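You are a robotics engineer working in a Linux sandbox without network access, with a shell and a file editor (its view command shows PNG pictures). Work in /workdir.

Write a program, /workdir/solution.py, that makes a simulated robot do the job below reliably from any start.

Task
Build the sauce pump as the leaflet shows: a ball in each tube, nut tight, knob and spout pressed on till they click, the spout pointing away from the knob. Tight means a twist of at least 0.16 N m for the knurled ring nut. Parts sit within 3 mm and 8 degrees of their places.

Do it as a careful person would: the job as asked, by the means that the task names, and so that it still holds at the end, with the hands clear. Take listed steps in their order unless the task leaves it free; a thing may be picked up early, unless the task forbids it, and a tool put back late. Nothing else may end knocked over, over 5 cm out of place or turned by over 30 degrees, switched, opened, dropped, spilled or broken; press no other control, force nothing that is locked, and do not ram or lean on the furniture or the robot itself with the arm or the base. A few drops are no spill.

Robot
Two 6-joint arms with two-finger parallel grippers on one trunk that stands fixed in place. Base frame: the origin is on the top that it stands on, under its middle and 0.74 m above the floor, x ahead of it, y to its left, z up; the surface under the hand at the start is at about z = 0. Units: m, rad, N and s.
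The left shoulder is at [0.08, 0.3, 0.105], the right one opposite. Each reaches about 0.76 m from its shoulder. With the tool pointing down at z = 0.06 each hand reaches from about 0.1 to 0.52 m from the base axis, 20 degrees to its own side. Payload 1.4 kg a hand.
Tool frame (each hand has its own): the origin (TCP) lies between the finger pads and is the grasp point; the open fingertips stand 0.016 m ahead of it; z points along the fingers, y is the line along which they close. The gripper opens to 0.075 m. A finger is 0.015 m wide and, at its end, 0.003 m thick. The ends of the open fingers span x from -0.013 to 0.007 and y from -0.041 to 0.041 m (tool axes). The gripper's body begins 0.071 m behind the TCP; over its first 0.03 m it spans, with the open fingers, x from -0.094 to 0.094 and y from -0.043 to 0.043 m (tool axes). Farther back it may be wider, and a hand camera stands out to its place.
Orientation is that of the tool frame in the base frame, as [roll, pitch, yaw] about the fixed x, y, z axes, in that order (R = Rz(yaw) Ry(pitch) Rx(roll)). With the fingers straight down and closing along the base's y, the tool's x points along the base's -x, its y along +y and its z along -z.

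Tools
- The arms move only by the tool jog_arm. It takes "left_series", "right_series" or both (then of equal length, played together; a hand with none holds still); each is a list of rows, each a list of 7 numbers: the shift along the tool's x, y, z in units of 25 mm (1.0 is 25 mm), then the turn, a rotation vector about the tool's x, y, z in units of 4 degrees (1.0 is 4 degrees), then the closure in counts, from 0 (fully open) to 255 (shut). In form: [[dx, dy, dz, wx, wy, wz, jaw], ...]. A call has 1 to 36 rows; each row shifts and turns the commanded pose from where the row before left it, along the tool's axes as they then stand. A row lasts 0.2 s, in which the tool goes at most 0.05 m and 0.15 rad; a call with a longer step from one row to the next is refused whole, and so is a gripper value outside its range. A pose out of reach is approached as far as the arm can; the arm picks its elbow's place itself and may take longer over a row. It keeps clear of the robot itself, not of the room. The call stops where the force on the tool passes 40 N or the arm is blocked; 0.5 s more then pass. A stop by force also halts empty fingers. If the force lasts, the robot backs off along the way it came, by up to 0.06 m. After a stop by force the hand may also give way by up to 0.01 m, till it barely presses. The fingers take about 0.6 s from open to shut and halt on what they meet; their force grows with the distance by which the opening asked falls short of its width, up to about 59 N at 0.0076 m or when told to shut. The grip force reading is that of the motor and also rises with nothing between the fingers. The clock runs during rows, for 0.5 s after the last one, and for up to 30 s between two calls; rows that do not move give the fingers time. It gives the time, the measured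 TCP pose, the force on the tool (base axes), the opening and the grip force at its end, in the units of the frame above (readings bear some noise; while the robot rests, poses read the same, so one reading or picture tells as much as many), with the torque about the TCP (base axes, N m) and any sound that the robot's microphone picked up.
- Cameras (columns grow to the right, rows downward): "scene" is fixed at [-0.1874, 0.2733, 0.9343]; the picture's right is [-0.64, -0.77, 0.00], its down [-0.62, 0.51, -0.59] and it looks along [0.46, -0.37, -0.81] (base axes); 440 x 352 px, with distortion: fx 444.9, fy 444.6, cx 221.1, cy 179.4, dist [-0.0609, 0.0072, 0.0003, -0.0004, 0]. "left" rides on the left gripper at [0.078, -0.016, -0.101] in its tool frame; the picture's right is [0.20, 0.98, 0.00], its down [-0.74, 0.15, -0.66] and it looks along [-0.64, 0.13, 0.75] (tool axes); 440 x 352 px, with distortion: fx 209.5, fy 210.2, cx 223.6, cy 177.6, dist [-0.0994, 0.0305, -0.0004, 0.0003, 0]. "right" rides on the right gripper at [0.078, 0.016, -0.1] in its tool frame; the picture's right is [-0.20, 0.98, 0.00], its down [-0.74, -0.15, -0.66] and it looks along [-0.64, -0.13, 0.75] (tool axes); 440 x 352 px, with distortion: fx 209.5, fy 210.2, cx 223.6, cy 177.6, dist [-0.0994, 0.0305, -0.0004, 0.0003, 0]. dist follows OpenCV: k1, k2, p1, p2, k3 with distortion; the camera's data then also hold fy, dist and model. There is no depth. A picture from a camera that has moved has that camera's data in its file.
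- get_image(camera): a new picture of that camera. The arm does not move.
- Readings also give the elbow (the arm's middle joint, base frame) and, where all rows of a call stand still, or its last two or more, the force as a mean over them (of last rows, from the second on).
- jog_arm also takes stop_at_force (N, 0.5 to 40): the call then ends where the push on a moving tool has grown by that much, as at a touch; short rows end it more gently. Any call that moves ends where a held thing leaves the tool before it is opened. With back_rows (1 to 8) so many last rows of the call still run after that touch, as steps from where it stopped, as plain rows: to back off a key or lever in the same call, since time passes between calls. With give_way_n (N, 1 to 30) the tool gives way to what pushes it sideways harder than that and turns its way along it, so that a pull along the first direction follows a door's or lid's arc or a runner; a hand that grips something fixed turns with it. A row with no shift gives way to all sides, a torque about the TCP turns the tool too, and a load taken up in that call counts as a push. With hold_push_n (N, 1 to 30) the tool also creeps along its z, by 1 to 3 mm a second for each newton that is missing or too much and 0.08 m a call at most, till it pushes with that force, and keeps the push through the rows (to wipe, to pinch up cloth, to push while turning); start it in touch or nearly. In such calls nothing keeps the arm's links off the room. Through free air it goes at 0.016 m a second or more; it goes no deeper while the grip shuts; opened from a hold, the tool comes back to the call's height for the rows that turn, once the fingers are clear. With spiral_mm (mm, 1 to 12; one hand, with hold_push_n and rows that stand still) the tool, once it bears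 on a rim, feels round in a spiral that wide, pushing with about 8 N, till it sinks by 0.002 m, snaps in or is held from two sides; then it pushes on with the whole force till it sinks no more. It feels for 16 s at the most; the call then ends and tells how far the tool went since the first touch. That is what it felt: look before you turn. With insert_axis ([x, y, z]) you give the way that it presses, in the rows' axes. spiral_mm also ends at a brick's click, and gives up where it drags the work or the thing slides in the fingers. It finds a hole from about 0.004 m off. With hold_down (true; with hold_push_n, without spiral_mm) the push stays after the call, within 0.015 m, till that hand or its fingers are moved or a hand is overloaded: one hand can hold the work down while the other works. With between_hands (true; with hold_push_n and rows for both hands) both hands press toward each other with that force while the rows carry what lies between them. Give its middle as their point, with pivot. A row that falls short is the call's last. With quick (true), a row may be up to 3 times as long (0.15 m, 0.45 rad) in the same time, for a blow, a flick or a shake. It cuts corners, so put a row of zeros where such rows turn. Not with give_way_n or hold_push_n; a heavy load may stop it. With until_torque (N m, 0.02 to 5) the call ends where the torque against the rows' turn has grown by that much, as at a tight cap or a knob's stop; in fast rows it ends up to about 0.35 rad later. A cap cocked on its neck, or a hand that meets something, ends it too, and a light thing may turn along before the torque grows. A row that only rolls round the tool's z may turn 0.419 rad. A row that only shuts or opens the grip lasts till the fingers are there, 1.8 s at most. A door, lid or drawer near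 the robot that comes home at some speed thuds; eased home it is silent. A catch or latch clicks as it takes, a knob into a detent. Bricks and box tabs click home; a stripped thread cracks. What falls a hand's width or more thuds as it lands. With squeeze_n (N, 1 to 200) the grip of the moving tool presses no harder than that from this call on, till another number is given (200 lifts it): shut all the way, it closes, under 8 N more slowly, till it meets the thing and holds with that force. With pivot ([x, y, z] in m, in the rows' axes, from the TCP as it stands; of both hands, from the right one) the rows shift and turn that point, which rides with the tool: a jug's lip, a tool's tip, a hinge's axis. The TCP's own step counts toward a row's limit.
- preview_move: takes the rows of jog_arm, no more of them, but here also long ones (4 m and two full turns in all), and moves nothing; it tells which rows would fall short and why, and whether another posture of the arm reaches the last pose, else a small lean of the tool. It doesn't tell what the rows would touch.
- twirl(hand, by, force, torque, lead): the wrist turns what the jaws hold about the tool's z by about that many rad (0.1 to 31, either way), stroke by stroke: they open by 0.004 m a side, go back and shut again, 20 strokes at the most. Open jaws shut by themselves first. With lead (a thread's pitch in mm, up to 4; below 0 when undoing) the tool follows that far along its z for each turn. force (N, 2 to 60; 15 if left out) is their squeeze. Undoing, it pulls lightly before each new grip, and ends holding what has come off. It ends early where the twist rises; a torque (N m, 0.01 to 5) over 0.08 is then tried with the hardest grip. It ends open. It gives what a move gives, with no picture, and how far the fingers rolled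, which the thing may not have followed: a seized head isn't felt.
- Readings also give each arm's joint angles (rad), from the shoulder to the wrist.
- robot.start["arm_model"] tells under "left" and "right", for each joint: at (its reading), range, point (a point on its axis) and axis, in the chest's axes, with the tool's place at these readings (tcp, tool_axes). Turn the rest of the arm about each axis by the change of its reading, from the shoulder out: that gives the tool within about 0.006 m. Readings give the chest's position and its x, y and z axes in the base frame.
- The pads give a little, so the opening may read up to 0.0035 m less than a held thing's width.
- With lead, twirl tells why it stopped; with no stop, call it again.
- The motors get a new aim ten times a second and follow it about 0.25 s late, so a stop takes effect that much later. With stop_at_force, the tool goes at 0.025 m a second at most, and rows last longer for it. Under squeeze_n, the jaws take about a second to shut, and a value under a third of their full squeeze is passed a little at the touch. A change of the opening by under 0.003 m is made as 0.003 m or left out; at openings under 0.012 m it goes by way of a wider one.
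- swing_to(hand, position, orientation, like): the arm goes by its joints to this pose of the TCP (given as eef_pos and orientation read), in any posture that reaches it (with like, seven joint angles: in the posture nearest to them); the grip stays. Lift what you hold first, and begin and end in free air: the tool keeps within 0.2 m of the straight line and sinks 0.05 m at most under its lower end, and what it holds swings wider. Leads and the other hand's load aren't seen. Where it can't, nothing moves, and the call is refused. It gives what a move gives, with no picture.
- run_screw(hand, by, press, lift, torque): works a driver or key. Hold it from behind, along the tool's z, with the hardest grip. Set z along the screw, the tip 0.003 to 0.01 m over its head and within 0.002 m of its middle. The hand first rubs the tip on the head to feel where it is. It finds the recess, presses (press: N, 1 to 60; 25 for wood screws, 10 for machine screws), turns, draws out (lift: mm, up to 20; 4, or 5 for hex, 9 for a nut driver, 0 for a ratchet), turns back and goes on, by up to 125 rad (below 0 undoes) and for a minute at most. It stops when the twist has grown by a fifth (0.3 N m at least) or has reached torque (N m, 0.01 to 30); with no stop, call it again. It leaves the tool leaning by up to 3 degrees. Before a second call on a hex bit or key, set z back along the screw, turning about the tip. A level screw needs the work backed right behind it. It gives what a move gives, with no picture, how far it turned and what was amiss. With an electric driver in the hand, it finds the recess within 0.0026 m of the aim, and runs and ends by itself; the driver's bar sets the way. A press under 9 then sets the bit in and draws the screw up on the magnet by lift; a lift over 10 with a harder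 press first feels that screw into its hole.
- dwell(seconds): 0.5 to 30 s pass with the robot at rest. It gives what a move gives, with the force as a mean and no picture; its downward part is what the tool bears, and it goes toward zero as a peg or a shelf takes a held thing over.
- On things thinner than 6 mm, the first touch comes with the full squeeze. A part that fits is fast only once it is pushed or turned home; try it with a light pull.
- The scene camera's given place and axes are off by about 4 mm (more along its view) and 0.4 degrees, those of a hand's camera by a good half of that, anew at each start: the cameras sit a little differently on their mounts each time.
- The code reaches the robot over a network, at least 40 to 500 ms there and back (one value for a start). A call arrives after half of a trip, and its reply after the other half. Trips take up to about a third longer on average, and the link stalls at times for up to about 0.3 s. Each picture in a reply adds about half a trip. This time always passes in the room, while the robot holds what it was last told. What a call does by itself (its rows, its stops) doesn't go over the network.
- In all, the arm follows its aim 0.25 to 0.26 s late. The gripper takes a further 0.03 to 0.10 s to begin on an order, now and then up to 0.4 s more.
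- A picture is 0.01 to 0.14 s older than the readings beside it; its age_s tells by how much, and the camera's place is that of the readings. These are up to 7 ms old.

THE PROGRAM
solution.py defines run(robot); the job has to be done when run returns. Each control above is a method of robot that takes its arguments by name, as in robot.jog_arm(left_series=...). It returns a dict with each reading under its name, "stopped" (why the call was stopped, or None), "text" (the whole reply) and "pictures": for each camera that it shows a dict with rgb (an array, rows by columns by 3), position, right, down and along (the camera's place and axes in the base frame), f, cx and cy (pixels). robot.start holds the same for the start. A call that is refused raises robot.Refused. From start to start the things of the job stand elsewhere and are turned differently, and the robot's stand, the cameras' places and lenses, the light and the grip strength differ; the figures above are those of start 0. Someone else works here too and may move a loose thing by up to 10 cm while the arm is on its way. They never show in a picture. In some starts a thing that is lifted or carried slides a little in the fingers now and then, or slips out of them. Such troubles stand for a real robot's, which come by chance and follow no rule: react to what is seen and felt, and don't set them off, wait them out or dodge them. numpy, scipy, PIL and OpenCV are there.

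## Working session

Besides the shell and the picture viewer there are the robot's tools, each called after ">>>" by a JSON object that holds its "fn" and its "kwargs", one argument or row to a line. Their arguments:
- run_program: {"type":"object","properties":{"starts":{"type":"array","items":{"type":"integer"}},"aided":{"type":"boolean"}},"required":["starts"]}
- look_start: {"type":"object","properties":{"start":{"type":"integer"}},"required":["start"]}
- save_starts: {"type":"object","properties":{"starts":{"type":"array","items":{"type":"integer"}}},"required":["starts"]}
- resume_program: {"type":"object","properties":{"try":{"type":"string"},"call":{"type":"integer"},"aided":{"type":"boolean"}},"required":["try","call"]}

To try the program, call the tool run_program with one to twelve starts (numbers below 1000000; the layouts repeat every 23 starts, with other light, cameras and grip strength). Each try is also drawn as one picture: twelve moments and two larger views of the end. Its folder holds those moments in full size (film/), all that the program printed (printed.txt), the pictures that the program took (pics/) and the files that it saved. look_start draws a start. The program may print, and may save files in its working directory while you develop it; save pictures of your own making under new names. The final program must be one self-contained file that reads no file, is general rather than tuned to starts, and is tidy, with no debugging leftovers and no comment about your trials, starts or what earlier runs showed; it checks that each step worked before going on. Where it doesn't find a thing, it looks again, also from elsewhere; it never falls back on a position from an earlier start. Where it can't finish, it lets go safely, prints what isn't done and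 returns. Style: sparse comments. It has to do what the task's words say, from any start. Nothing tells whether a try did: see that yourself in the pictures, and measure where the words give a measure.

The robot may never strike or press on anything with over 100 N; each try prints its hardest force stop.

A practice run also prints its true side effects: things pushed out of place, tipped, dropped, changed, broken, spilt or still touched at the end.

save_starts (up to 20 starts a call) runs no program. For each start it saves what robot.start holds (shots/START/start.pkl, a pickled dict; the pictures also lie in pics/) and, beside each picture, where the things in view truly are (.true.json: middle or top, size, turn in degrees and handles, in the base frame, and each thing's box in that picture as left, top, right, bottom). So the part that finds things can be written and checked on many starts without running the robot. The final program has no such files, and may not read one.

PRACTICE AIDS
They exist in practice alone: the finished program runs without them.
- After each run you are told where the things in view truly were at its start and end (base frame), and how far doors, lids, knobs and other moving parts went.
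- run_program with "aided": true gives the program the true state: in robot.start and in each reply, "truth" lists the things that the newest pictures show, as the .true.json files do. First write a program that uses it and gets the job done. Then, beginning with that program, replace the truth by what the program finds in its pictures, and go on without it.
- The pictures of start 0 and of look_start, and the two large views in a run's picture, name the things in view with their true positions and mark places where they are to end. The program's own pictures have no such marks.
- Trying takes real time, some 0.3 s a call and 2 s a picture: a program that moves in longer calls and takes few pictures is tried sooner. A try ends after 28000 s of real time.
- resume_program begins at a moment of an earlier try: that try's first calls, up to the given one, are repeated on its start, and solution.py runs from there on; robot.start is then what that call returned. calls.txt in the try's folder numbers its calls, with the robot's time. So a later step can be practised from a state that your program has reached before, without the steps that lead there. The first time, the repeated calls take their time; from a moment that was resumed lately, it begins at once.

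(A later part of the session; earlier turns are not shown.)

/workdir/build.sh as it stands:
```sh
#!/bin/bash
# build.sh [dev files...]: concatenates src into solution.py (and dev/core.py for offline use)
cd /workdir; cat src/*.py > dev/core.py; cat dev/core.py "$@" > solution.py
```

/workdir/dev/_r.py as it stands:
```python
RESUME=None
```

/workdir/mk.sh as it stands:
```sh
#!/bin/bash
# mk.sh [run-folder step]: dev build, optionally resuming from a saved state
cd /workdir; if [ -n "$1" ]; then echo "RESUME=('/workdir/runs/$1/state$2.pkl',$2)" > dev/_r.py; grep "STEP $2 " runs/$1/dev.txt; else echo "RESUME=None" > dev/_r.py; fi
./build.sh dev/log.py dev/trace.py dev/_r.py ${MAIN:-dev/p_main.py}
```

>>> {"fn": "run_program", "kwargs": {
  "starts": [100,101,102,103,104,105,106,107,108,117]
}}

```text
start 100: the program ran to its end; ended at 1338 s after 616 calls; force stops 0; side effects: none; picture: runs/029_start100/film.png
truly, at the start (base frame, m): sauce crock middle [0.359, -0.099, 0.055], turned -75.0 degrees; pump body middle [0.098, 0.045, 0.065], turned 148.0 degrees; valve ball middle [0.37, -0.479, 0.007], turned 117.0 degrees; pump spring middle [0.31, -0.323, 0.035], turned -93.0 degrees; plunger middle [0.323, 0.118, 0.058], turned -52.0 degrees; pump lid middle [0.354, 0.324, 0.009], turned 27.0 degrees; portion collar middle [0.349, -0.393, 0.017], turned -78.0 degrees; portion collar middle [0.524, -0.355, 0.007], turned 9.0 degrees; knurled ring nut middle [0.298, 0.04, 0.012], turned -151.0 degrees; pump knob middle [0.481, -0.192, 0.016], turned -50.0 degrees; pump spout middle [0.249, -0.309, 0.018], turned -120.0 degrees; parts board middle [0.322, -0.319, 0.014], turned -53.0 degrees; leaflet middle [0.637, -0.023, 0.133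], turned -75.0 degrees
truly, at the end (base frame, m): sauce crock middle [0.359, -0.099, 0.055], turned -76.0 degrees; pump body middle [0.358, -0.097, 0.073], turned 103.0 degrees; plunger middle [0.365, -0.128, 0.148], turned -82.0 degrees; pump lid middle [0.359, -0.098, 0.119], turned 104.0 degrees; portion collar middle [0.365, -0.128, 0.166], turned 19.0 degrees; portion collar middle [0.365, -0.127, 0.153], turned 45.0 degrees; knurled ring nut middle [0.365, -0.127, 0.134], turned -152.0 degrees; pump knob middle [0.365, -0.128, 0.209], turned -85.0 degrees; pump spout middle [0.343, -0.033, 0.158], turned 104.0 degrees; parts board middle [0.316, -0.315, 0.014], turned -55.0 degrees
The pump is built.

start 101: the program ran to its end; ended at 1592 s after 808 calls; force stops 0; side effects: none; picture: runs/029_start101/film.png
truly, at the start (base frame, m): sauce crock middle [0.23, -0.119, 0.055], turned 179.0 degrees; pump body middle [0.212, 0.102, 0.065], turned -42.0 degrees; valve ball middle [0.331, -0.209, 0.007], turned 50.0 degrees; valve ball middle [0.401, -0.096, 0.007], turned -127.0 degrees; pump spring middle [0.528, -0.407, 0.035], turned 147.0 degrees; plunger middle [0.324, 0.109, 0.058], turned -70.0 degrees; pump lid middle [0.357, 0.253, 0.009], turned -158.0 degrees; portion collar middle [0.382, -0.165, 0.007], turned 112.0 degrees; portion collar middle [0.289, -0.476, 0.007], turned 70.0 degrees; knurled ring nut middle [0.149, 0.007, 0.012], turned -75.0 degrees; pump knob middle [0.498, -0.201, 0.016], turned -57.0 degrees; pump spout middle [0.454, -0.305, 0.03], turned -15.0 degrees; parts board middle [0.437, -0.359, 0.014], turned -68.0 degrees; leaflet middle [0.637, -0.023, 0.133], turned -75.0 degrees
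truly, at the end (base frame, m): sauce crock middle [0.23, -0.119, 0.055], turned 178.0 degrees; pump body middle [0.231, -0.119, 0.073], turned -3.0 degrees; plunger middle [0.2, -0.117, 0.148], turned -69.0 degrees; pump lid middle [0.229, -0.119, 0.119], turned -3.0 degrees; portion collar middle [0.2, -0.117, 0.166], turned 100.0 degrees; portion collar middle [0.2, -0.117, 0.153], turned 180.0 degrees; knurled ring nut middle [0.2, -0.117, 0.134], turned -90.0 degrees; pump knob middle [0.2, -0.117, 0.209], turned -7.0 degrees; pump spout middle [0.296, -0.123, 0.158], turned -3.0 degrees; parts board middle [0.437, -0.359, 0.014], turned -68.0 degrees
The pump is built.

start 102: the program ran to its end; ended at 1099 s after 567 calls; force stops 0; side effects: none; picture: runs/029_start102/film.png
truly, at the start (base frame, m): sauce crock middle [0.358, -0.096, 0.055], turned -60.0 degrees; pump body middle [0.175, 0.101, 0.065], turned -126.0 degrees; valve ball middle [0.369, -0.492, 0.007], turned 60.0 degrees; valve ball middle [0.284, -0.185, 0.007], turned -76.0 degrees; pump spring middle [0.179, -0.043, 0.025], turned 122.0 degrees; plunger middle [0.366, 0.131, 0.058], turned -51.0 degrees; pump lid middle [0.305, 0.263, 0.009], turned -139.0 degrees; portion collar middle [0.352, -0.366, 0.013], turned -157.0 degrees; portion collar middle [0.222, -0.254, 0.007], turned 101.0 degrees; knurled ring nut middle [0.184, -0.143, 0.012], turned 126.0 degrees; pump knob middle [0.484, -0.195, 0.016], turned -49.0 degrees; pump spout middle [0.385, -0.404, 0.025], turned -166.0 degrees; parts board middle [0.429, -0.355, 0.014], turned -75.0 degrees; leaflet middle [0.637, -0.023, 0.133], turned -75.0 degrees
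truly, at the end (base frame, m): sauce crock middle [0.358, -0.097, 0.055], turned -60.0 degrees; pump body middle [0.358, -0.095, 0.073], turned 122.0 degrees; plunger middle [0.373, -0.122, 0.148], turned -82.0 degrees; pump lid middle [0.358, -0.097, 0.119], turned 120.0 degrees; portion collar middle [0.374, -0.122, 0.166], turned -52.0 degrees; portion collar middle [0.374, -0.122, 0.153], turned 34.0 degrees; knurled ring nut middle [0.374, -0.122, 0.134], turned 147.0 degrees; pump knob middle [0.373, -0.122, 0.209], turned -42.0 degrees; pump spout middle [0.323, -0.039, 0.158], turned 121.0 degrees; parts board middle [0.429, -0.355, 0.014], turned -75.0 degrees
The pump is built.

start 103: the program ran to its end; ended at 1650 s after 859 calls; force stops 0; side effects: none; picture: runs/029_start103/film.png
truly, at the start (base frame, m): sauce crock middle [0.306, -0.118, 0.055], turned 134.0 degrees; pump body middle [0.135, -0.007, 0.065], turned -31.0 degrees; valve ball middle [0.454, -0.286, 0.017], turned -130.0 degrees; pump spring middle [0.372, -0.503, 0.025], turned -125.0 degrees; plunger middle [0.295, 0.098, 0.058], turned -52.0 degrees; pump lid middle [0.297, 0.295, 0.009], turned -152.0 degrees; portion collar middle [0.595, -0.306, 0.007], turned 127.0 degrees; knurled ring nut middle [0.204, 0.098, 0.012], turned 25.0 degrees; pump knob middle [0.294, -0.281, 0.016], turned 62.0 degrees; pump spout middle [0.213, -0.366, 0.013], turned -177.0 degrees; parts board middle [0.492, -0.383, 0.014], turned -57.0 degrees; leaflet middle [0.637, -0.03, 0.133], turned -73.0 degrees
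truly, at the end (base frame, m): sauce crock middle [0.307, -0.119, 0.055], turned 134.0 degrees; pump body middle [0.308, -0.12, 0.073], turned -47.0 degrees; plunger middle [0.287, -0.098, 0.148], turned -60.0 degrees; pump lid middle [0.307, -0.119, 0.119], turned -47.0 degrees; portion collar middle [0.287, -0.098, 0.153], turned 177.0 degrees; portion collar middle [0.287, -0.097, 0.166], turned -29.0 degrees; knurled ring nut middle [0.287, -0.097, 0.134], turned 5.0 degrees; pump knob middle [0.287, -0.098, 0.209], turned 143.0 degrees; pump spout middle [0.353, -0.168, 0.158], turned -47.0 degrees; parts board middle [0.492, -0.382, 0.014], turned -58.0 degrees
The pump is built.

start 104: the program ran to its end; ended at 1647 s after 778 calls; force stops 0; side effects: none; picture: runs/029_start104/film.png
truly, at the start (base frame, m): sauce crock middle [0.359, -0.17, 0.055], turned -75.0 degrees; pump body middle [0.29, -0.027, 0.065], turned 29.0 degrees; valve ball middle [0.467, -0.26, 0.007], turned 58.0 degrees; valve ball middle [0.284, -0.267, 0.007], turned 21.0 degrees; pump spring middle [0.189, -0.147, 0.025], turned -80.0 degrees; plunger middle [0.409, 0.046, 0.058], turned -53.0 degrees; pump lid middle [0.372, 0.235, 0.009], turned -3.0 degrees; portion collar middle [0.234, -0.222, 0.007], turned 6.0 degrees; portion collar middle [0.239, -0.292, 0.007], turned 153.0 degrees; knurled ring nut middle [0.221, 0.044, 0.012], turned -32.0 degrees; pump knob middle [0.524, -0.301, 0.016], turned -75.0 degrees; pump spout middle [0.559, -0.45, 0.013], turned -64.0 degrees; parts board middle [0.429, -0.425, 0.014], turned -75.0 degrees; leaflet middle [0.637, -0.093, 0.133], turned -75.0 degrees
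truly, at the end (base frame, m): sauce crock middle [0.359, -0.17, 0.055], turned -75.0 degrees; pump body middle [0.359, -0.172, 0.073], turned -77.0 degrees; plunger middle [0.352, -0.142, 0.148], turned -67.0 degrees; pump lid middle [0.359, -0.171, 0.119], turned -76.0 degrees; portion collar middle [0.351, -0.142, 0.153], turned -67.0 degrees; portion collar middle [0.351, -0.142, 0.166], turned 98.0 degrees; knurled ring nut middle [0.352, -0.142, 0.134], turned -68.0 degrees; pump knob middle [0.352, -0.142, 0.209], turned -55.0 degrees; pump spout middle [0.375, -0.236, 0.158], turned -76.0 degrees; parts board middle [0.429, -0.425, 0.014], turned -75.0 degrees
The pump is built.

start 105: the program ran to its end; ended at 1380 s after 668 calls; force stops 0; side effects: none; picture: runs/029_start105/film.png
truly, at the start (base frame, m): sauce crock middle [0.259, -0.068, 0.055], turned 48.0 degrees; pump body middle [0.246, 0.116, 0.065], turned -135.0 degrees; valve ball middle [0.246, -0.431, 0.007], turned 173.0 degrees; valve ball middle [0.481, -0.466, 0.017], turned 49.0 degrees; pump spring middle [0.165, -0.326, 0.025], turned 124.0 degrees; plunger middle [0.335, 0.052, 0.058], turned -67.0 degrees; pump lid middle [0.321, 0.278, 0.009], turned 111.0 degrees; portion collar middle [0.278, -0.392, 0.013], turned -119.0 degrees; portion collar middle [0.332, -0.513, 0.007], turned -47.0 degrees; knurled ring nut middle [0.12, 0.073, 0.012], turned 26.0 degrees; pump knob middle [0.254, -0.263, 0.016], turned -108.0 degrees; pump spout middle [0.381, -0.2, 0.013], turned -41.0 degrees; parts board middle [0.392, -0.4, 0.014], turned -46.0 degrees; leaflet middle [0.637, -0.023, 0.133], turned -75.0 degrees
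truly, at the end (base frame, m): sauce crock middle [0.259, -0.068, 0.055], turned 48.0 degrees; pump body middle [0.258, -0.069, 0.073], turned -134.0 degrees; plunger middle [0.279, -0.047, 0.148], turned -66.0 degrees; pump lid middle [0.259, -0.067, 0.119], turned -133.0 degrees; portion collar middle [0.279, -0.047, 0.166], turned 63.0 degrees; portion collar middle [0.28, -0.047, 0.153], turned 65.0 degrees; knurled ring nut middle [0.28, -0.047, 0.134], turned -14.0 degrees; pump knob middle [0.279, -0.047, 0.209], turned -136.0 degrees; pump spout middle [0.212, -0.117, 0.158], turned -133.0 degrees; parts board middle [0.392, -0.4, 0.014], turned -46.0 degrees
The pump is built.

start 106: the program ran to its end; ended at 1176 s after 564 calls; force stops 0; side effects: none; picture: runs/029_start106/film.png
truly, at the start (base frame, m): sauce crock middle [0.3, -0.13, 0.055], turned 136.0 degrees; pump body middle [0.121, 0.064, 0.065], turned -148.0 degrees; valve ball middle [0.309, -0.252, 0.007], turned -75.0 degrees; valve ball middle [0.413, -0.488, 0.017], turned 72.0 degrees; pump spring middle [0.607, -0.316, 0.025], turned 67.0 degrees; plunger middle [0.305, 0.064, 0.058], turned -39.0 degrees; pump lid middle [0.397, 0.304, 0.009], turned -32.0 degrees; portion collar middle [0.372, -0.529, 0.007], turned 117.0 degrees; portion collar middle [0.173, -0.171, 0.007], turned -41.0 degrees; knurled ring nut middle [0.163, -0.028, 0.012], turned 32.0 degrees; pump knob middle [0.524, -0.23, 0.016], turned -75.0 degrees; pump spout middle [0.322, -0.39, 0.013], turned -9.0 degrees; parts board middle [0.429, -0.355, 0.014], turned -75.0 degrees; leaflet middle [0.637, -0.023, 0.133], turned -75.0 degrees
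truly, at the end (base frame, m): sauce crock middle [0.3, -0.13, 0.055], turned 136.0 degrees; pump body middle [0.301, -0.13, 0.073], turned 134.0 degrees; plunger middle [0.322, -0.153, 0.148], turned -71.0 degrees; pump lid middle [0.302, -0.131, 0.119], turned 135.0 degrees; portion collar middle [0.322, -0.153, 0.166], turned -178.0 degrees; portion collar middle [0.322, -0.153, 0.153], turned -138.0 degrees; knurled ring nut middle [0.322, -0.152, 0.134], turned 4.0 degrees; pump knob middle [0.322, -0.153, 0.209], turned -49.0 degrees; pump spout middle [0.256, -0.082, 0.158], turned 132.0 degrees; parts board middle [0.429, -0.355, 0.014], turned -75.0 degrees
The pump is built.

start 107: the program ran to its end; ended at 2244 s after 980 calls; force stops 0; side effects: none; picture: runs/029_start107/film.png
truly, at the start (base frame, m): sauce crock middle [0.177, -0.086, 0.055], turned 47.0 degrees; pump body middle [0.147, 0.106, 0.065], turned -45.0 degrees; valve ball middle [0.356, -0.196, 0.007], turned 119.0 degrees; valve ball middle [0.526, -0.507, 0.007], turned -104.0 degrees; pump spring middle [0.429, -0.273, 0.035], turned 10.0 degrees; plunger middle [0.331, 0.073, 0.058], turned -57.0 degrees; pump lid middle [0.444, 0.325, 0.009], turned 12.0 degrees; portion collar middle [0.576, -0.31, 0.007], turned 70.0 degrees; portion collar middle [0.248, -0.427, 0.007], turned 167.0 degrees; knurled ring nut middle [0.245, 0.061, 0.012], turned -109.0 degrees; pump knob middle [0.524, -0.23, 0.016], turned -75.0 degrees; pump spout middle [0.364, -0.105, 0.011], turned -52.0 degrees; parts board middle [0.471, -0.388, 0.014], turned -65.0 degrees; leaflet middle [0.637, -0.023, 0.133], turned -75.0 degrees
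truly, at the end (base frame, m): sauce crock middle [0.169, -0.027, 0.055], turned 48.0 degrees; pump body middle [0.17, -0.025, 0.073], turned 46.0 degrees; plunger middle [0.148, -0.048, 0.148], turned -93.0 degrees; pump lid middle [0.169, -0.026, 0.119], turned 47.0 degrees; portion collar middle [0.148, -0.047, 0.166], turned 151.0 degrees; portion collar middle [0.149, -0.048, 0.153], turned -58.0 degrees; knurled ring nut middle [0.149, -0.048, 0.134], turned -2.0 degrees; pump knob middle [0.148, -0.048, 0.209], turned -4.0 degrees; pump spout middle [0.216, 0.022, 0.158], turned 46.0 degrees; parts board middle [0.471, -0.387, 0.014], turned -65.0 degrees
The pump is built.

start 108: the program ran to its end; ended at 3517 s after 1555 calls; force stops 0; side effects: none; picture: runs/029_start108/film.png
truly, at the start (base frame, m): sauce crock middle [0.18, -0.136, 0.055], turned -93.0 degrees; pump body middle [0.261, 0.0, 0.065], turned -68.0 degrees; valve ball middle [0.395, -0.156, 0.007], turned -17.0 degrees; valve ball middle [0.396, -0.392, 0.017], turned -165.0 degrees; pump spring middle [0.227, -0.397, 0.025], turned 118.0 degrees; plunger middle [0.357, 0.025, 0.058], turned -86.0 degrees; pump lid middle [0.383, 0.189, 0.009], turned 32.0 degrees; portion collar middle [0.538, -0.354, 0.007], turned 106.0 degrees; knurled ring nut middle [0.21, 0.127, 0.012], turned 69.0 degrees; pump knob middle [0.314, -0.207, 0.016], turned 76.0 degrees; pump spout middle [0.478, -0.457, 0.015], turned -88.0 degrees; parts board middle [0.411, -0.464, 0.014], turned -71.0 degrees; leaflet middle [0.637, -0.093, 0.133], turned -75.0 degrees
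truly, at the end (base frame, m): sauce crock middle [0.18, -0.136, 0.055], turned -93.0 degrees; pump body middle [0.18, -0.136, 0.073], turned -95.0 degrees; plunger middle [0.182, -0.106, 0.148], turned -77.0 degrees; pump lid middle [0.179, -0.134, 0.119], turned -93.0 degrees; portion collar middle [0.182, -0.105, 0.166], turned -125.0 degrees; portion collar middle [0.182, -0.105, 0.153], turned 170.0 degrees; knurled ring nut middle [0.182, -0.105, 0.134], turned 60.0 degrees; pump knob middle [0.182, -0.106, 0.209], turned 100.0 degrees; pump spout middle [0.306, 0.422, 0.013], turned 23.0 degrees; parts board middle [0.411, -0.464, 0.014], turned -71.0 degrees
Stopped: the left hand meets something. Not done: spout on, spout turned and clicked.

start 117: the program ran to its end; ended at 1411 s after 598 calls; force stops 0; side effects: none; picture: runs/029_start117/film.png
truly, at the start (base frame, m): sauce crock middle [0.491, 0.14, 0.055], turned -137.0 degrees; pump body middle [0.688, 0.406, 0.065], turned -103.0 degrees; valve ball middle [0.346, 0.283, 0.007], turned 72.0 degrees; pump spring middle [0.158, 0.259, 0.025], turned -152.0 degrees; plunger middle [0.639, 0.244, 0.058], turned 164.0 degrees; pump lid middle [0.824, 0.197, 0.009], turned 120.0 degrees; portion collar middle [0.325, -0.044, 0.007], turned -8.0 degrees; portion collar middle [0.375, 0.214, 0.007], turned 76.0 degrees; knurled ring nut middle [0.486, 0.305, 0.012], turned -125.0 degrees; pump knob middle [0.368, 0.011, 0.016], turned -135.0 degrees; pump spout middle [0.245, 0.311, 0.013], turned -150.0 degrees; parts board middle [0.217, 0.067, 0.014], turned -158.0 degrees; leaflet middle [0.543, -0.142, 0.133], turned -165.0 degrees
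truly, at the end (base frame, m): sauce crock middle [0.488, 0.14, 0.055], turned -136.0 degrees; pump body middle [0.489, 0.14, 0.073], turned -136.0 degrees; plunger middle [0.512, 0.162, 0.148], turned 169.0 degrees; pump lid middle [0.837, 0.195, 0.009], turned 143.0 degrees; portion collar middle [0.325, -0.044, 0.007], turned -8.0 degrees; portion collar middle [0.375, 0.214, 0.007], turned 76.0 degrees; knurled ring nut middle [0.486, 0.305, 0.012], turned -125.0 degrees; pump knob middle [0.368, 0.011, 0.016], turned -135.0 degrees; pump spout middle [0.245, 0.311, 0.013], turned -150.0 degrees; leaflet middle [0.543, -0.142, 0.133], turned -165.0 degrees; parts board middle [0.217, 0.067, 0.014], turned -158.0 degrees
Stopped: the left arm does not reach. Not done: lid, nut on, nut tight, first collar, second collar, knob on, knob clicked, spout on, spout turned and clicked.
```

View /workdir/runs/029_start108/film.png

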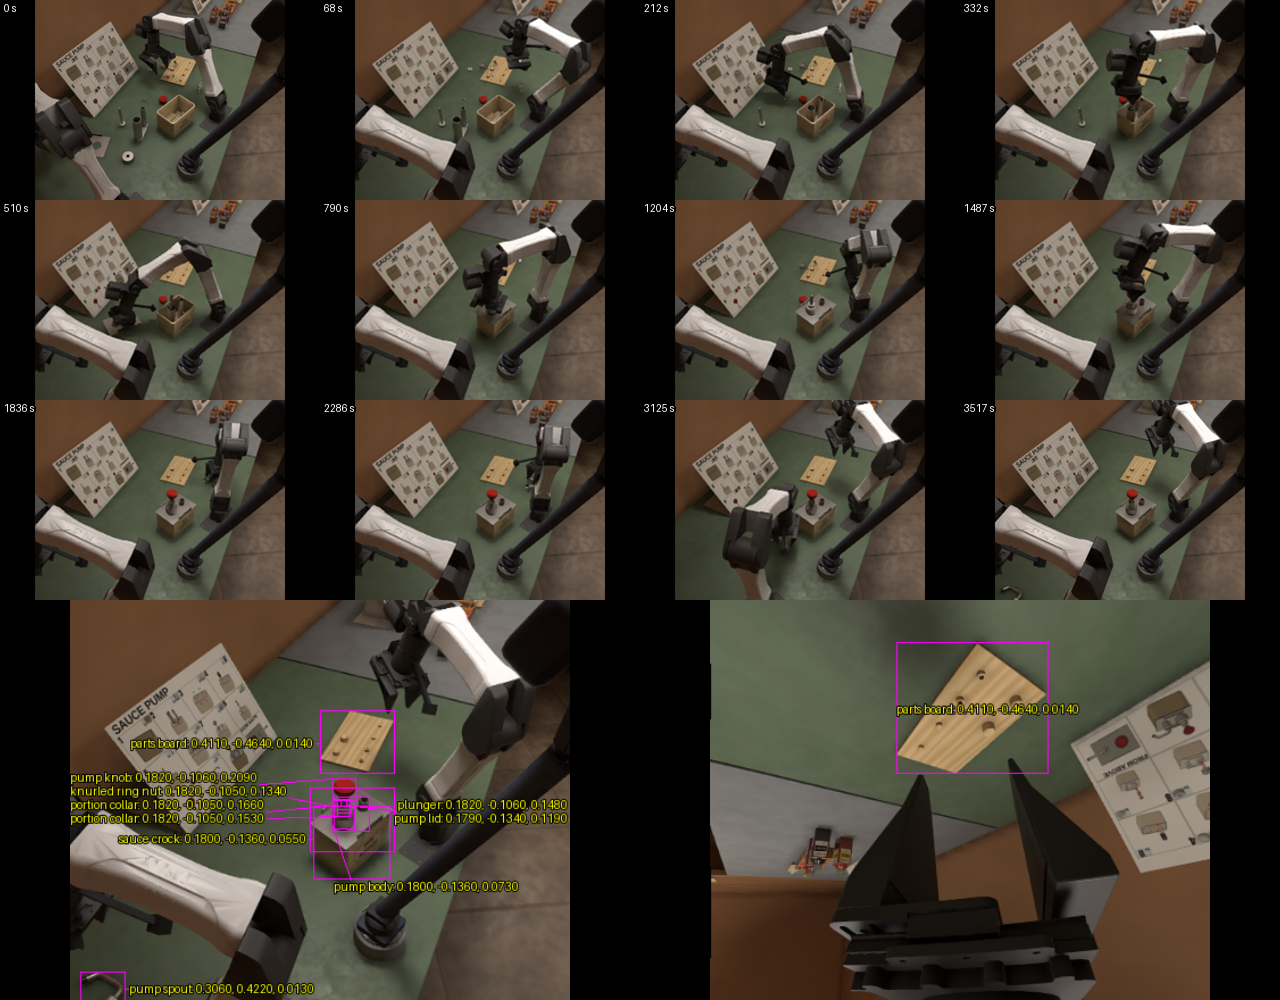

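View /workdir/runs/029_start117/film.png

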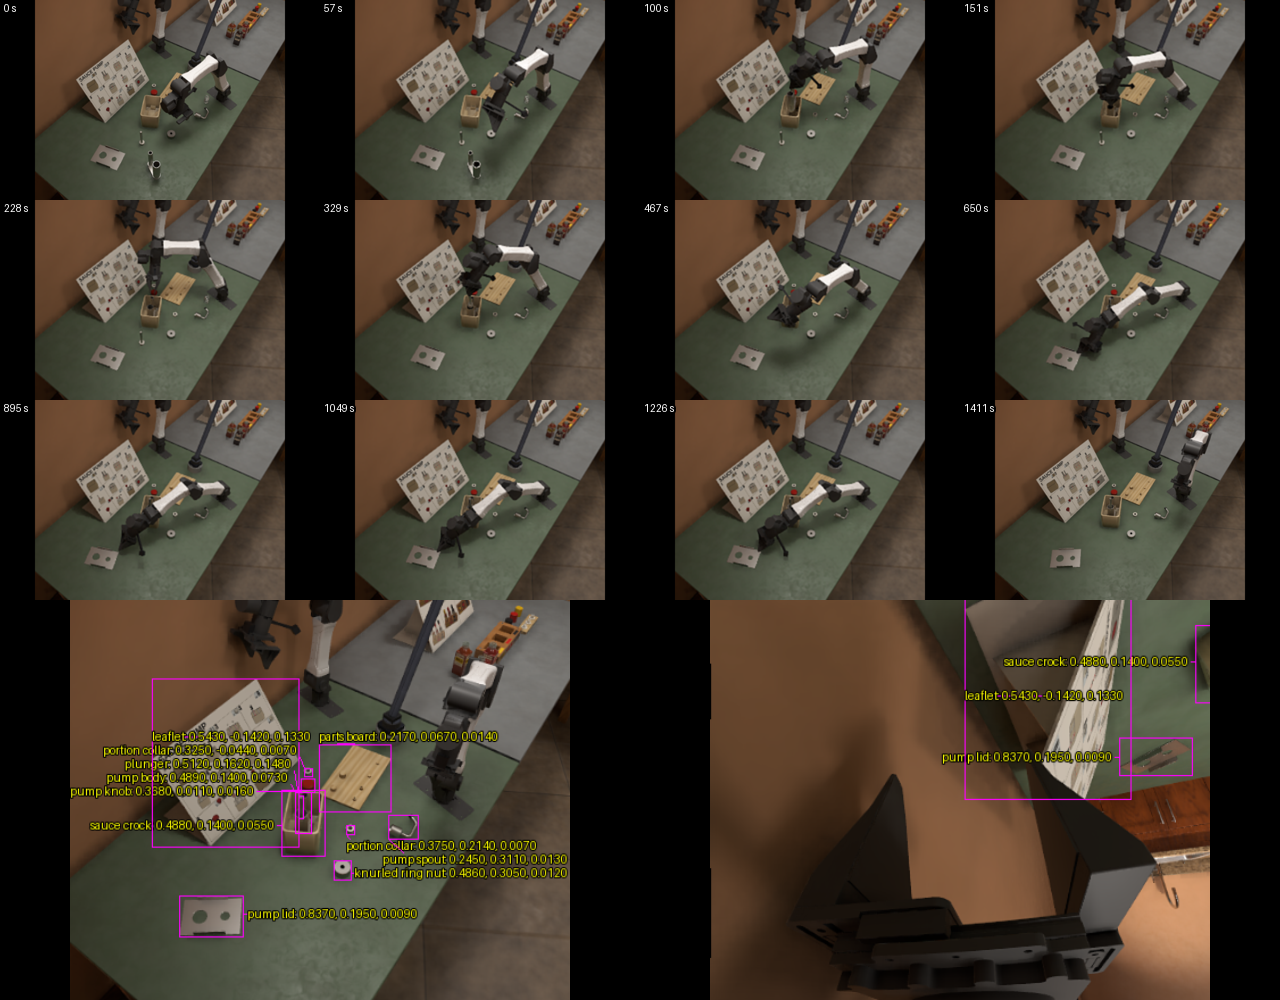

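```bash
cd /workdir && cp solution.py dev/fallback_029.py && ls runs/029_start108 && tail -5 runs/029_start108/calls.txt && cat dev/log.py dev/trace.py dev/p_main.py
```

```text
calls.txt
film
film.png
pics
printed.txt
solution.py
1551 3507.1 s jog_arm
1552 3507.4 s get_image
1553 3510.2 s jog_arm
1554 3512.1 s jog_arm
1555 3517.1 s jog_arm

import pickle as _pk, time as _time, traceback as _tb, os as _os
np.set_printoptions(precision=3,suppress=True,linewidth=200)
class Logged:
    def __init__(s,robot):
        s.r=robot; s.start=robot.start; s.Refused=robot.Refused; s.f=open('log.pkl','wb'); s.n=0; s.t=0; s.truth={}; s.put('start',{},robot.start)
    def put(s,n,a,r):
        s.t=r.get('time',s.t)
        if r.get('pictures') and r.get('truth') is not None: s.last=r['truth']
        r=dict(r); r['pictures']={k:{**p,'rgb':cv2.imencode('.png',np.asarray(p['rgb'],np.uint8)[:(400 if k=='scene' else ROWS)])[1]} for k,p in (r.get('pictures') or {}).items()}
        _pk.dump((n,a,r),s.f); s.f.flush()
    def __getattr__(s,n):
        def f(**a):
            r=getattr(s.r,n)(**a); s.n+=1; s.put(n,a,r); return r
        return f
KINDS={'sauce crock':CROCK,'pump body':BODY,'plunger':PLUNGER,'pump lid':LID,'knurled ring nut':NUT,'portion collar':COLLAR,'pump knob':KNOB,'valve ball':BALL,'parts board':BOARD,'leaflet':LEAFLET,'pump spring':SPRING,'pump spout':SPOUT}
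def tpose(o): return shift(*o['centre'][:2],o['foot_top_z'][0])@about(2,np.radians(o['yaw']))
def _named():
    D={k:v for k,v in globals().items() if isinstance(v,(type,Kind,Shape))}
    for k,v in list(D.items()):
        if isinstance(v,Kind):
            D[k+'.shape']=v.shape
            for i,h in enumerate([*v.holds,*v.turning]): D[f'{k}.h{i}']=h
    for k in ('FINGERS','STOUT_FINGERS'):
        for i,h in enumerate(globals()[k]): D[f'{k}{i}']=h
    return D
def dump(job,path):
    ids={id(v):k for k,v in _named().items() if not(isinstance(v,type) and v.__module__!=Kind.__module__)};ids[id(job.robot)]='robot'
    class P(_pk.Pickler):
        def persistent_id(s,o): return ids.get(id(o))
    views,job.views=job.views,job.views[-2:]
    with open(path,'wb') as f: P(f).dump(job)
    job.views=views
def undump(path,robot):
    D=_named();D['robot']=robot
    class U(_pk.Unpickler):
        def persistent_load(s,k): return D[k]
    return U(open(path,'rb')).load()

_out=None;_R=None;_depth=[0]
def say(*a):
    global _out
    if _out is None: _out=open('dev.txt','w')
    print(f'{_R.n:4d} {_R.t:6.1f} {_time.process_time():5.1f}',' '*_depth[0],*a,file=_out,flush=True)
def _nm(o):
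    if isinstance(o,Thing): return o.kind.name
    if isinstance(o,(Kind,Arm)): return o.name
    if isinstance(o,(float,np.floating)): return f'{o:.3f}'
    if isinstance(o,(int,bool,np.bool_,np.integer,str)) or o is None: return str(o)
    if isinstance(o,tuple): return '('+' '.join(map(_nm,o))+')'
    if isinstance(o,np.ndarray) and o.shape==(4,4): return f'T{(o[:3,3]*1000).round(1)}l{np.degrees(lean(o)):.0f}y{np.degrees(yaw(o)):.0f}'
    if isinstance(o,Seat): return 'seat' if o.base else 'spare'
    return '.'
def _wrap(cls,name,after=None,enter=False):
    f=getattr(cls,name)
    def g(s,*a,**k):
        if enter: say('>',name,*map(_nm,a))
        _depth[0]+=1
        try: r=f(s,*a,**k)
        except Trouble as e:
            _depth[0]-=1
            if not getattr(e,'told',0): say('!!',name,e);e.told=1
            raise
        _depth[0]-=1
        if not enter or r is not None: say(name,*map(_nm,a),'=',_nm(r),*(after(s,r,*a) if after else ()))
        return r
    setattr(cls,name,g)
_sup={};_fit=fit
def fit(items,S):
    r=_fit(items,S)
    for it,x,s,l in zip(items,r[0],r[3],r[4]): _sup[it[1]]=(s,l,size(x[:3])*1000,r[5])
    return r
_obs=Belief.observe
def _observe(s,view,things,sure=0):
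    _sup.clear();r=_obs(s,view,things,sure)
    if not sure: view.note=getattr(view,'note','')+' '+' '.join(f"{t.kind.name[:4]}{'+' if ok else '-'}{_sup[t.kind.shape][0]*100:.0f}"+(f'/{_sup[t.kind.shape][2]:.1f}mm' if len(things)==1 else '') for t,ok in r.items())
    if not hasattr(view,'n'): view.n=_R.n
    _pk.dump((view.n,view.T,[(t.kind.name,t.where()) for t in s.things],view.free.shape),_shots);_shots.flush()
    return r
Belief.observe=_observe
_wrap(Scout,"look",lambda s,r,*a:[getattr(s.views[-1],'note',''),f'P{s.share(s.views[-1],s.pump())[0]*100:.0f}',*(['held',_nm(a[0].held.T)] if a[0].held else [])])
_wrap(Scout,'best_guess');_wrap(Belief,'calibrate',lambda s,r,V:[round(sum(v.found for v in V)),sum(v.found>0 for v in V),len(V)]);_wrap(Planner,'plan',lambda s,r,*a:[_nm(r[1])])
_wrap(Arm,'reach',lambda s,r,T,*a:['miss',(gap(s.tool(),T)[:3]*1000).round(1),'bias',(s.bias*1000).round()])
_wrap(Arm,'set_jaw',lambda s,r,*a:['w',round(s.width*1000,1)])
_wrap(Hands,'height');_wrap(Hands,'stroke');_wrap(Hands,'wiggle');_wrap(Job,'tube_holds');_wrap(Planner,'round_grip',lambda s,r,*a:[_nm(r[2][0]),len(r[2]),r[1].cost] if r[0] else []);_wrap(Hands,'swivel');_wrap(Job,'peer',enter=True);_wrap(Scout,'look_over',enter=True)
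for _n in ('inspect','swing','draw_near'): _wrap(Job,_n,enter=True)
for _n in ('locate','pick','lower','sink','release','press'):
    if hasattr(Hands,_n): _wrap(Hands,_n,enter=True)
_rf=Belief.refit
def _refit(s,view,things,*a,**k):
    b=s.share(view,things)[0];T=things[0].T;r=_rf(s,view,things,*a,**k)
    if r: say('REFIT',things[0].kind.name,f'{b:.2f}>{s.share(view,things)[0]:.2f}',(gap(T,things[0].T)*[1000,1000,1000,57,57,57]).round(1))
    _pk.dump((view.n if hasattr(view,'n') else _R.n,view.T,[(t.kind.name,t.where()) for t in s.things],view.free.shape),_shots)
    return r
Belief.refit=_refit
_read=Arm.read
def _rd(s,reply):
    _read(s,reply)
    if _R and (reply.get('stopped') or any(w in reply['text'].lower() for w in ('sound','click','thud','hear','crack'))): say('TEXT',reply.get('stopped'),[l for l in reply['text'].splitlines() if l.startswith('heard')])
Arm.read=_rd
def start_dev(robot,resume=None):
    global _R,_shots
    _R=Logged(robot);_shots=open('shots.pkl','wb')
    return Job(_R) if resume is None else undump(resume,_R)
def truth_line():
    return ' | '.join(f"{KINDS[o['name']].name} {o['centre'][:2]} {o['foot_top_z']} y{o['yaw']:.0f} t{o['tilt']}" for o in getattr(_R,'last',[]) if o['name'] in KINDS and o['foot_top_z'][1]>.012 and KINDS[o['name']] not in(LEAFLET,BOARD) and any(size(np.subtract(o['centre'],p['centre'])[:2])<.08 for p in _R.last if p['name']=='sauce crock'))

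class Over(BaseException): pass
def run(robot):
    job=start_dev(robot,RESUME[0] if RESUME else None);rec=Job.recover
    def guard(f):
        def g(*a):
            if _R.t>3600: raise Over
            try: return f(*a)
            except Exception as e:
                say('TROUBLE',e if isinstance(e,Trouble) else ''.join(_tb.format_exc().splitlines(True)[-9:]));dump(job,f'trouble{_R.n}.pkl');notes.append(f'{k}:{str(e)[4:44]}');raise
        return g
    Job.recover=guard(rec);notes=[]
    try:
        for k,(name,step) in enumerate(job.steps()):
            if RESUME and k<RESUME[1]: continue
            dump(job,f'state{k}.pkl');say('==== STEP',k,name)
            if job.attempt(guard(step),8): print('failed',name);break
            say('truth',truth_line())
            if k==0: say('things',[t.kind.name+_nm(t.T) for t in job.things])
    except Over: print('over',name)
    print('cpu',round(_time.process_time()),'calls',_R.n,notes[:8])
```

```bash
cd /workdir && ./mk.sh && cat dev/lg.sh
```

```text
#!/bin/bash
# lg.sh run [from-pattern] [width]
awk -v p="${2:-STEP 1}" '$0~p{f=1} f' /workdir/runs/$1/dev.txt | sed -E 's/ +/ /g; s/ = None//; s/\[ /[/g; s/ \]/]/g' | cut -d' ' -f2,5- | cut -c1-${3:-150}
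```

>>> {"fn": "run_program", "kwargs": {
  "starts": [108,131,117,25],
  "aided": true
}}

```text
start 108: the program ran to its end; ended at 558 s after 178 calls; force stops 0; side effects: none; picture: runs/030_start108/film.png
truly, at the start (base frame, m): sauce crock middle [0.18, -0.136, 0.055], turned -93.0 degrees; pump body middle [0.261, 0.0, 0.065], turned -68.0 degrees; valve ball middle [0.395, -0.156, 0.007], turned -17.0 degrees; valve ball middle [0.396, -0.392, 0.017], turned -165.0 degrees; pump spring middle [0.227, -0.397, 0.025], turned 118.0 degrees; plunger middle [0.357, 0.025, 0.058], turned -86.0 degrees; pump lid middle [0.383, 0.189, 0.009], turned 32.0 degrees; portion collar middle [0.538, -0.354, 0.007], turned 106.0 degrees; knurled ring nut middle [0.21, 0.127, 0.012], turned 69.0 degrees; pump knob middle [0.314, -0.207, 0.016], turned 76.0 degrees; pump spout middle [0.478, -0.457, 0.015], turned -88.0 degrees; parts board middle [0.411, -0.464, 0.014], turned -71.0 degrees; leaflet middle [0.637, -0.093, 0.133], turned -75.0 degrees
truly, at the end (base frame, m): sauce crock middle [0.134, -0.051, 0.055], turned -92.0 degrees; pump body middle [0.474, -0.25, 0.065], turned -43.0 degrees; pump spring middle [0.227, -0.397, 0.025], turned 118.0 degrees; plunger middle [0.357, 0.025, 0.058], turned -86.0 degrees; pump lid middle [0.395, 0.171, 0.009], turned 27.0 degrees; portion collar middle [0.365, -0.608, 0.012], turned -59.0 degrees; portion collar middle [0.538, -0.354, 0.007], turned 106.0 degrees; pump knob middle [0.314, -0.207, 0.016], turned 76.0 degrees; pump spout middle [0.478, -0.457, 0.015], turned -88.0 degrees; leaflet middle [0.637, -0.093, 0.133], turned -75.0 degrees; parts board middle [0.411,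 -0.464, 0.014], turned -71.0 degrees
failed body in the crock
cpu 168 calls 178 ['1:right hand meets something', '1:right hand meets something', '1:right hand meets something', '1:body has moved', '1:right hand meets something', '1:right hand meets something', '1:right hand meets something', '1:right arm stopped in row 15 (right hand)']

start 131: the program ran to its end; ended at 2936 s after 1534 calls; force stops 0; side effects: none; picture: runs/030_start131/film.png
truly, at the start (base frame, m): sauce crock middle [0.18, -0.136, 0.055], turned -93.0 degrees; pump body middle [0.261, 0.0, 0.065], turned -68.0 degrees; valve ball middle [0.395, -0.156, 0.007], turned -17.0 degrees; valve ball middle [0.396, -0.392, 0.017], turned -165.0 degrees; pump spring middle [0.227, -0.397, 0.025], turned 118.0 degrees; plunger middle [0.357, 0.025, 0.058], turned -86.0 degrees; pump lid middle [0.383, 0.189, 0.009], turned 32.0 degrees; portion collar middle [0.538, -0.354, 0.007], turned 106.0 degrees; knurled ring nut middle [0.21, 0.127, 0.012], turned 69.0 degrees; pump knob middle [0.314, -0.207, 0.016], turned 76.0 degrees; pump spout middle [0.478, -0.457, 0.015], turned -88.0 degrees; parts board middle [0.411, -0.464, 0.014], turned -71.0 degrees; leaflet middle [0.637, -0.093, 0.133], turned -75.0 degrees
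truly, at the end (base frame, m): sauce crock middle [0.18, -0.136, 0.055], turned -93.0 degrees; pump body middle [0.18, -0.137, 0.073], turned -95.0 degrees; pump lid middle [0.179, -0.136, 0.119], turned -94.0 degrees; portion collar middle [0.182, -0.106, 0.153], turned 62.0 degrees; portion collar middle [0.182, -0.107, 0.166], turned 175.0 degrees; knurled ring nut middle [0.182, -0.106, 0.134], turned 62.0 degrees; pump knob middle [0.183, -0.106, 0.209], turned 100.0 degrees; pump spout middle [0.238, 0.119, 0.013], turned 135.0 degrees; parts board middle [0.411, -0.464, 0.014], turned -71.0 degrees; leaflet middle [0.637, -0.093, 0.133], turned -75.0 degrees
failed spout on
cpu 458 calls 1534 ['9:e is no room to grip the collar', '9:e is no room to grip the collar', '9:left hand meets something', '10:left arm fell short', '13:spout does not come into a good grip', '13:spout does not come into a good grip', '13:spout does not come into a good grip', '13:spout does not come into a good grip']

start 117: the program ran to its end; ended at 1406 s after 596 calls; force stops 0; side effects: none; picture: runs/030_start117/film.png
truly, at the start (base frame, m): sauce crock middle [0.491, 0.14, 0.055], turned -137.0 degrees; pump body middle [0.688, 0.406, 0.065], turned -103.0 degrees; valve ball middle [0.346, 0.283, 0.007], turned 72.0 degrees; pump spring middle [0.158, 0.259, 0.025], turned -152.0 degrees; plunger middle [0.639, 0.244, 0.058], turned 164.0 degrees; pump lid middle [0.824, 0.197, 0.009], turned 120.0 degrees; portion collar middle [0.325, -0.044, 0.007], turned -8.0 degrees; portion collar middle [0.375, 0.214, 0.007], turned 76.0 degrees; knurled ring nut middle [0.486, 0.305, 0.012], turned -125.0 degrees; pump knob middle [0.368,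 0.011, 0.016], turned -135.0 degrees; pump spout middle [0.245, 0.311, 0.013], turned -150.0 degrees; parts board middle [0.217, 0.067, 0.014], turned -158.0 degrees; leaflet middle [0.543, -0.142, 0.133], turned -165.0 degrees
truly, at the end (base frame, m): sauce crock middle [0.491, 0.14, 0.055], turned -137.0 degrees; pump body middle [0.492, 0.141, 0.073], turned -135.0 degrees; plunger middle [0.514, 0.163, 0.148], turned 154.0 degrees; pump lid middle [0.836, 0.184, 0.009], turned 125.0 degrees; portion collar middle [0.325, -0.044, 0.007], turned -8.0 degrees; portion collar middle [0.375, 0.214, 0.007], turned 76.0 degrees; knurled ring nut middle [0.486, 0.305, 0.012], turned -125.0 degrees; pump knob middle [0.368, 0.011, 0.016], turned -135.0 degrees; pump spout middle [0.245, 0.311, 0.013], turned -150.0 degrees; leaflet middle [0.543, -0.142, 0.133], turned -165.0 degrees; parts board middle [0.217, 0.067, 0.014], turned -158.0 degrees
failed lid
cpu 168 calls 596 ['1:left hand meets something', '1:left hand meets something', '6:and can take the lid to its place', '6:and can take the lid to its place', '6:and can take the lid to its place', '6:and can take the lid to its place', '6:and can take the lid to its place', '6:and can take the lid to its place']

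start 25: the program ran to its end; ended at 818 s after 350 calls; force stops 0; side effects: none; picture: runs/030_start25/film.png
truly, at the start (base frame, m): sauce crock middle [0.491, 0.14, 0.055], turned -137.0 degrees; pump body middle [0.688, 0.406, 0.065], turned -103.0 degrees; valve ball middle [0.346, 0.283, 0.007], turned 72.0 degrees; pump spring middle [0.158, 0.259, 0.025], turned -152.0 degrees; plunger middle [0.639, 0.244, 0.058], turned 164.0 degrees; pump lid middle [0.824, 0.197, 0.009], turned 120.0 degrees; portion collar middle [0.325, -0.044, 0.007], turned -8.0 degrees; portion collar middle [0.375, 0.214, 0.007], turned 76.0 degrees; knurled ring nut middle [0.486, 0.305, 0.012], turned -125.0 degrees; pump knob middle [0.368, 0.011, 0.016], turned -135.0 degrees; pump spout middle [0.245, 0.311, 0.013], turned -150.0 degrees; parts board middle [0.217, 0.067, 0.014], turned -158.0 degrees; leaflet middle [0.543, -0.142, 0.133], turned -165.0 degrees
truly, at the end (base frame, m): sauce crock middle [0.491, 0.14, 0.055], turned -137.0 degrees; pump body middle [0.489, 0.14, 0.073], turned -137.0 degrees; plunger middle [0.512, 0.161, 0.148], turned 168.0 degrees; pump lid middle [0.889, 0.14, 0.009], turned 122.0 degrees; portion collar middle [0.325, -0.044, 0.007], turned -8.0 degrees; portion collar middle [0.375, 0.214, 0.007], turned 76.0 degrees; knurled ring nut middle [0.486, 0.305, 0.012], turned -125.0 degrees; pump knob middle [0.368, 0.011, 0.016], turned -135.0 degrees; pump spout middle [0.245, 0.311, 0.013], turned -150.0 degrees; leaflet middle [0.543, -0.142, 0.133], turned -165.0 degrees; parts board middle [0.217, 0.067, 0.014], turned -158.0 degrees
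failed lid
cpu 139 calls 350 ['1:left hand meets something', '1:left hand meets something', '1:left hand meets something', '6:and can take the lid to its place', '6:left arm does not reach', '6:lid has moved', '6:lid is out of reach', '6:lid is out of reach']
```

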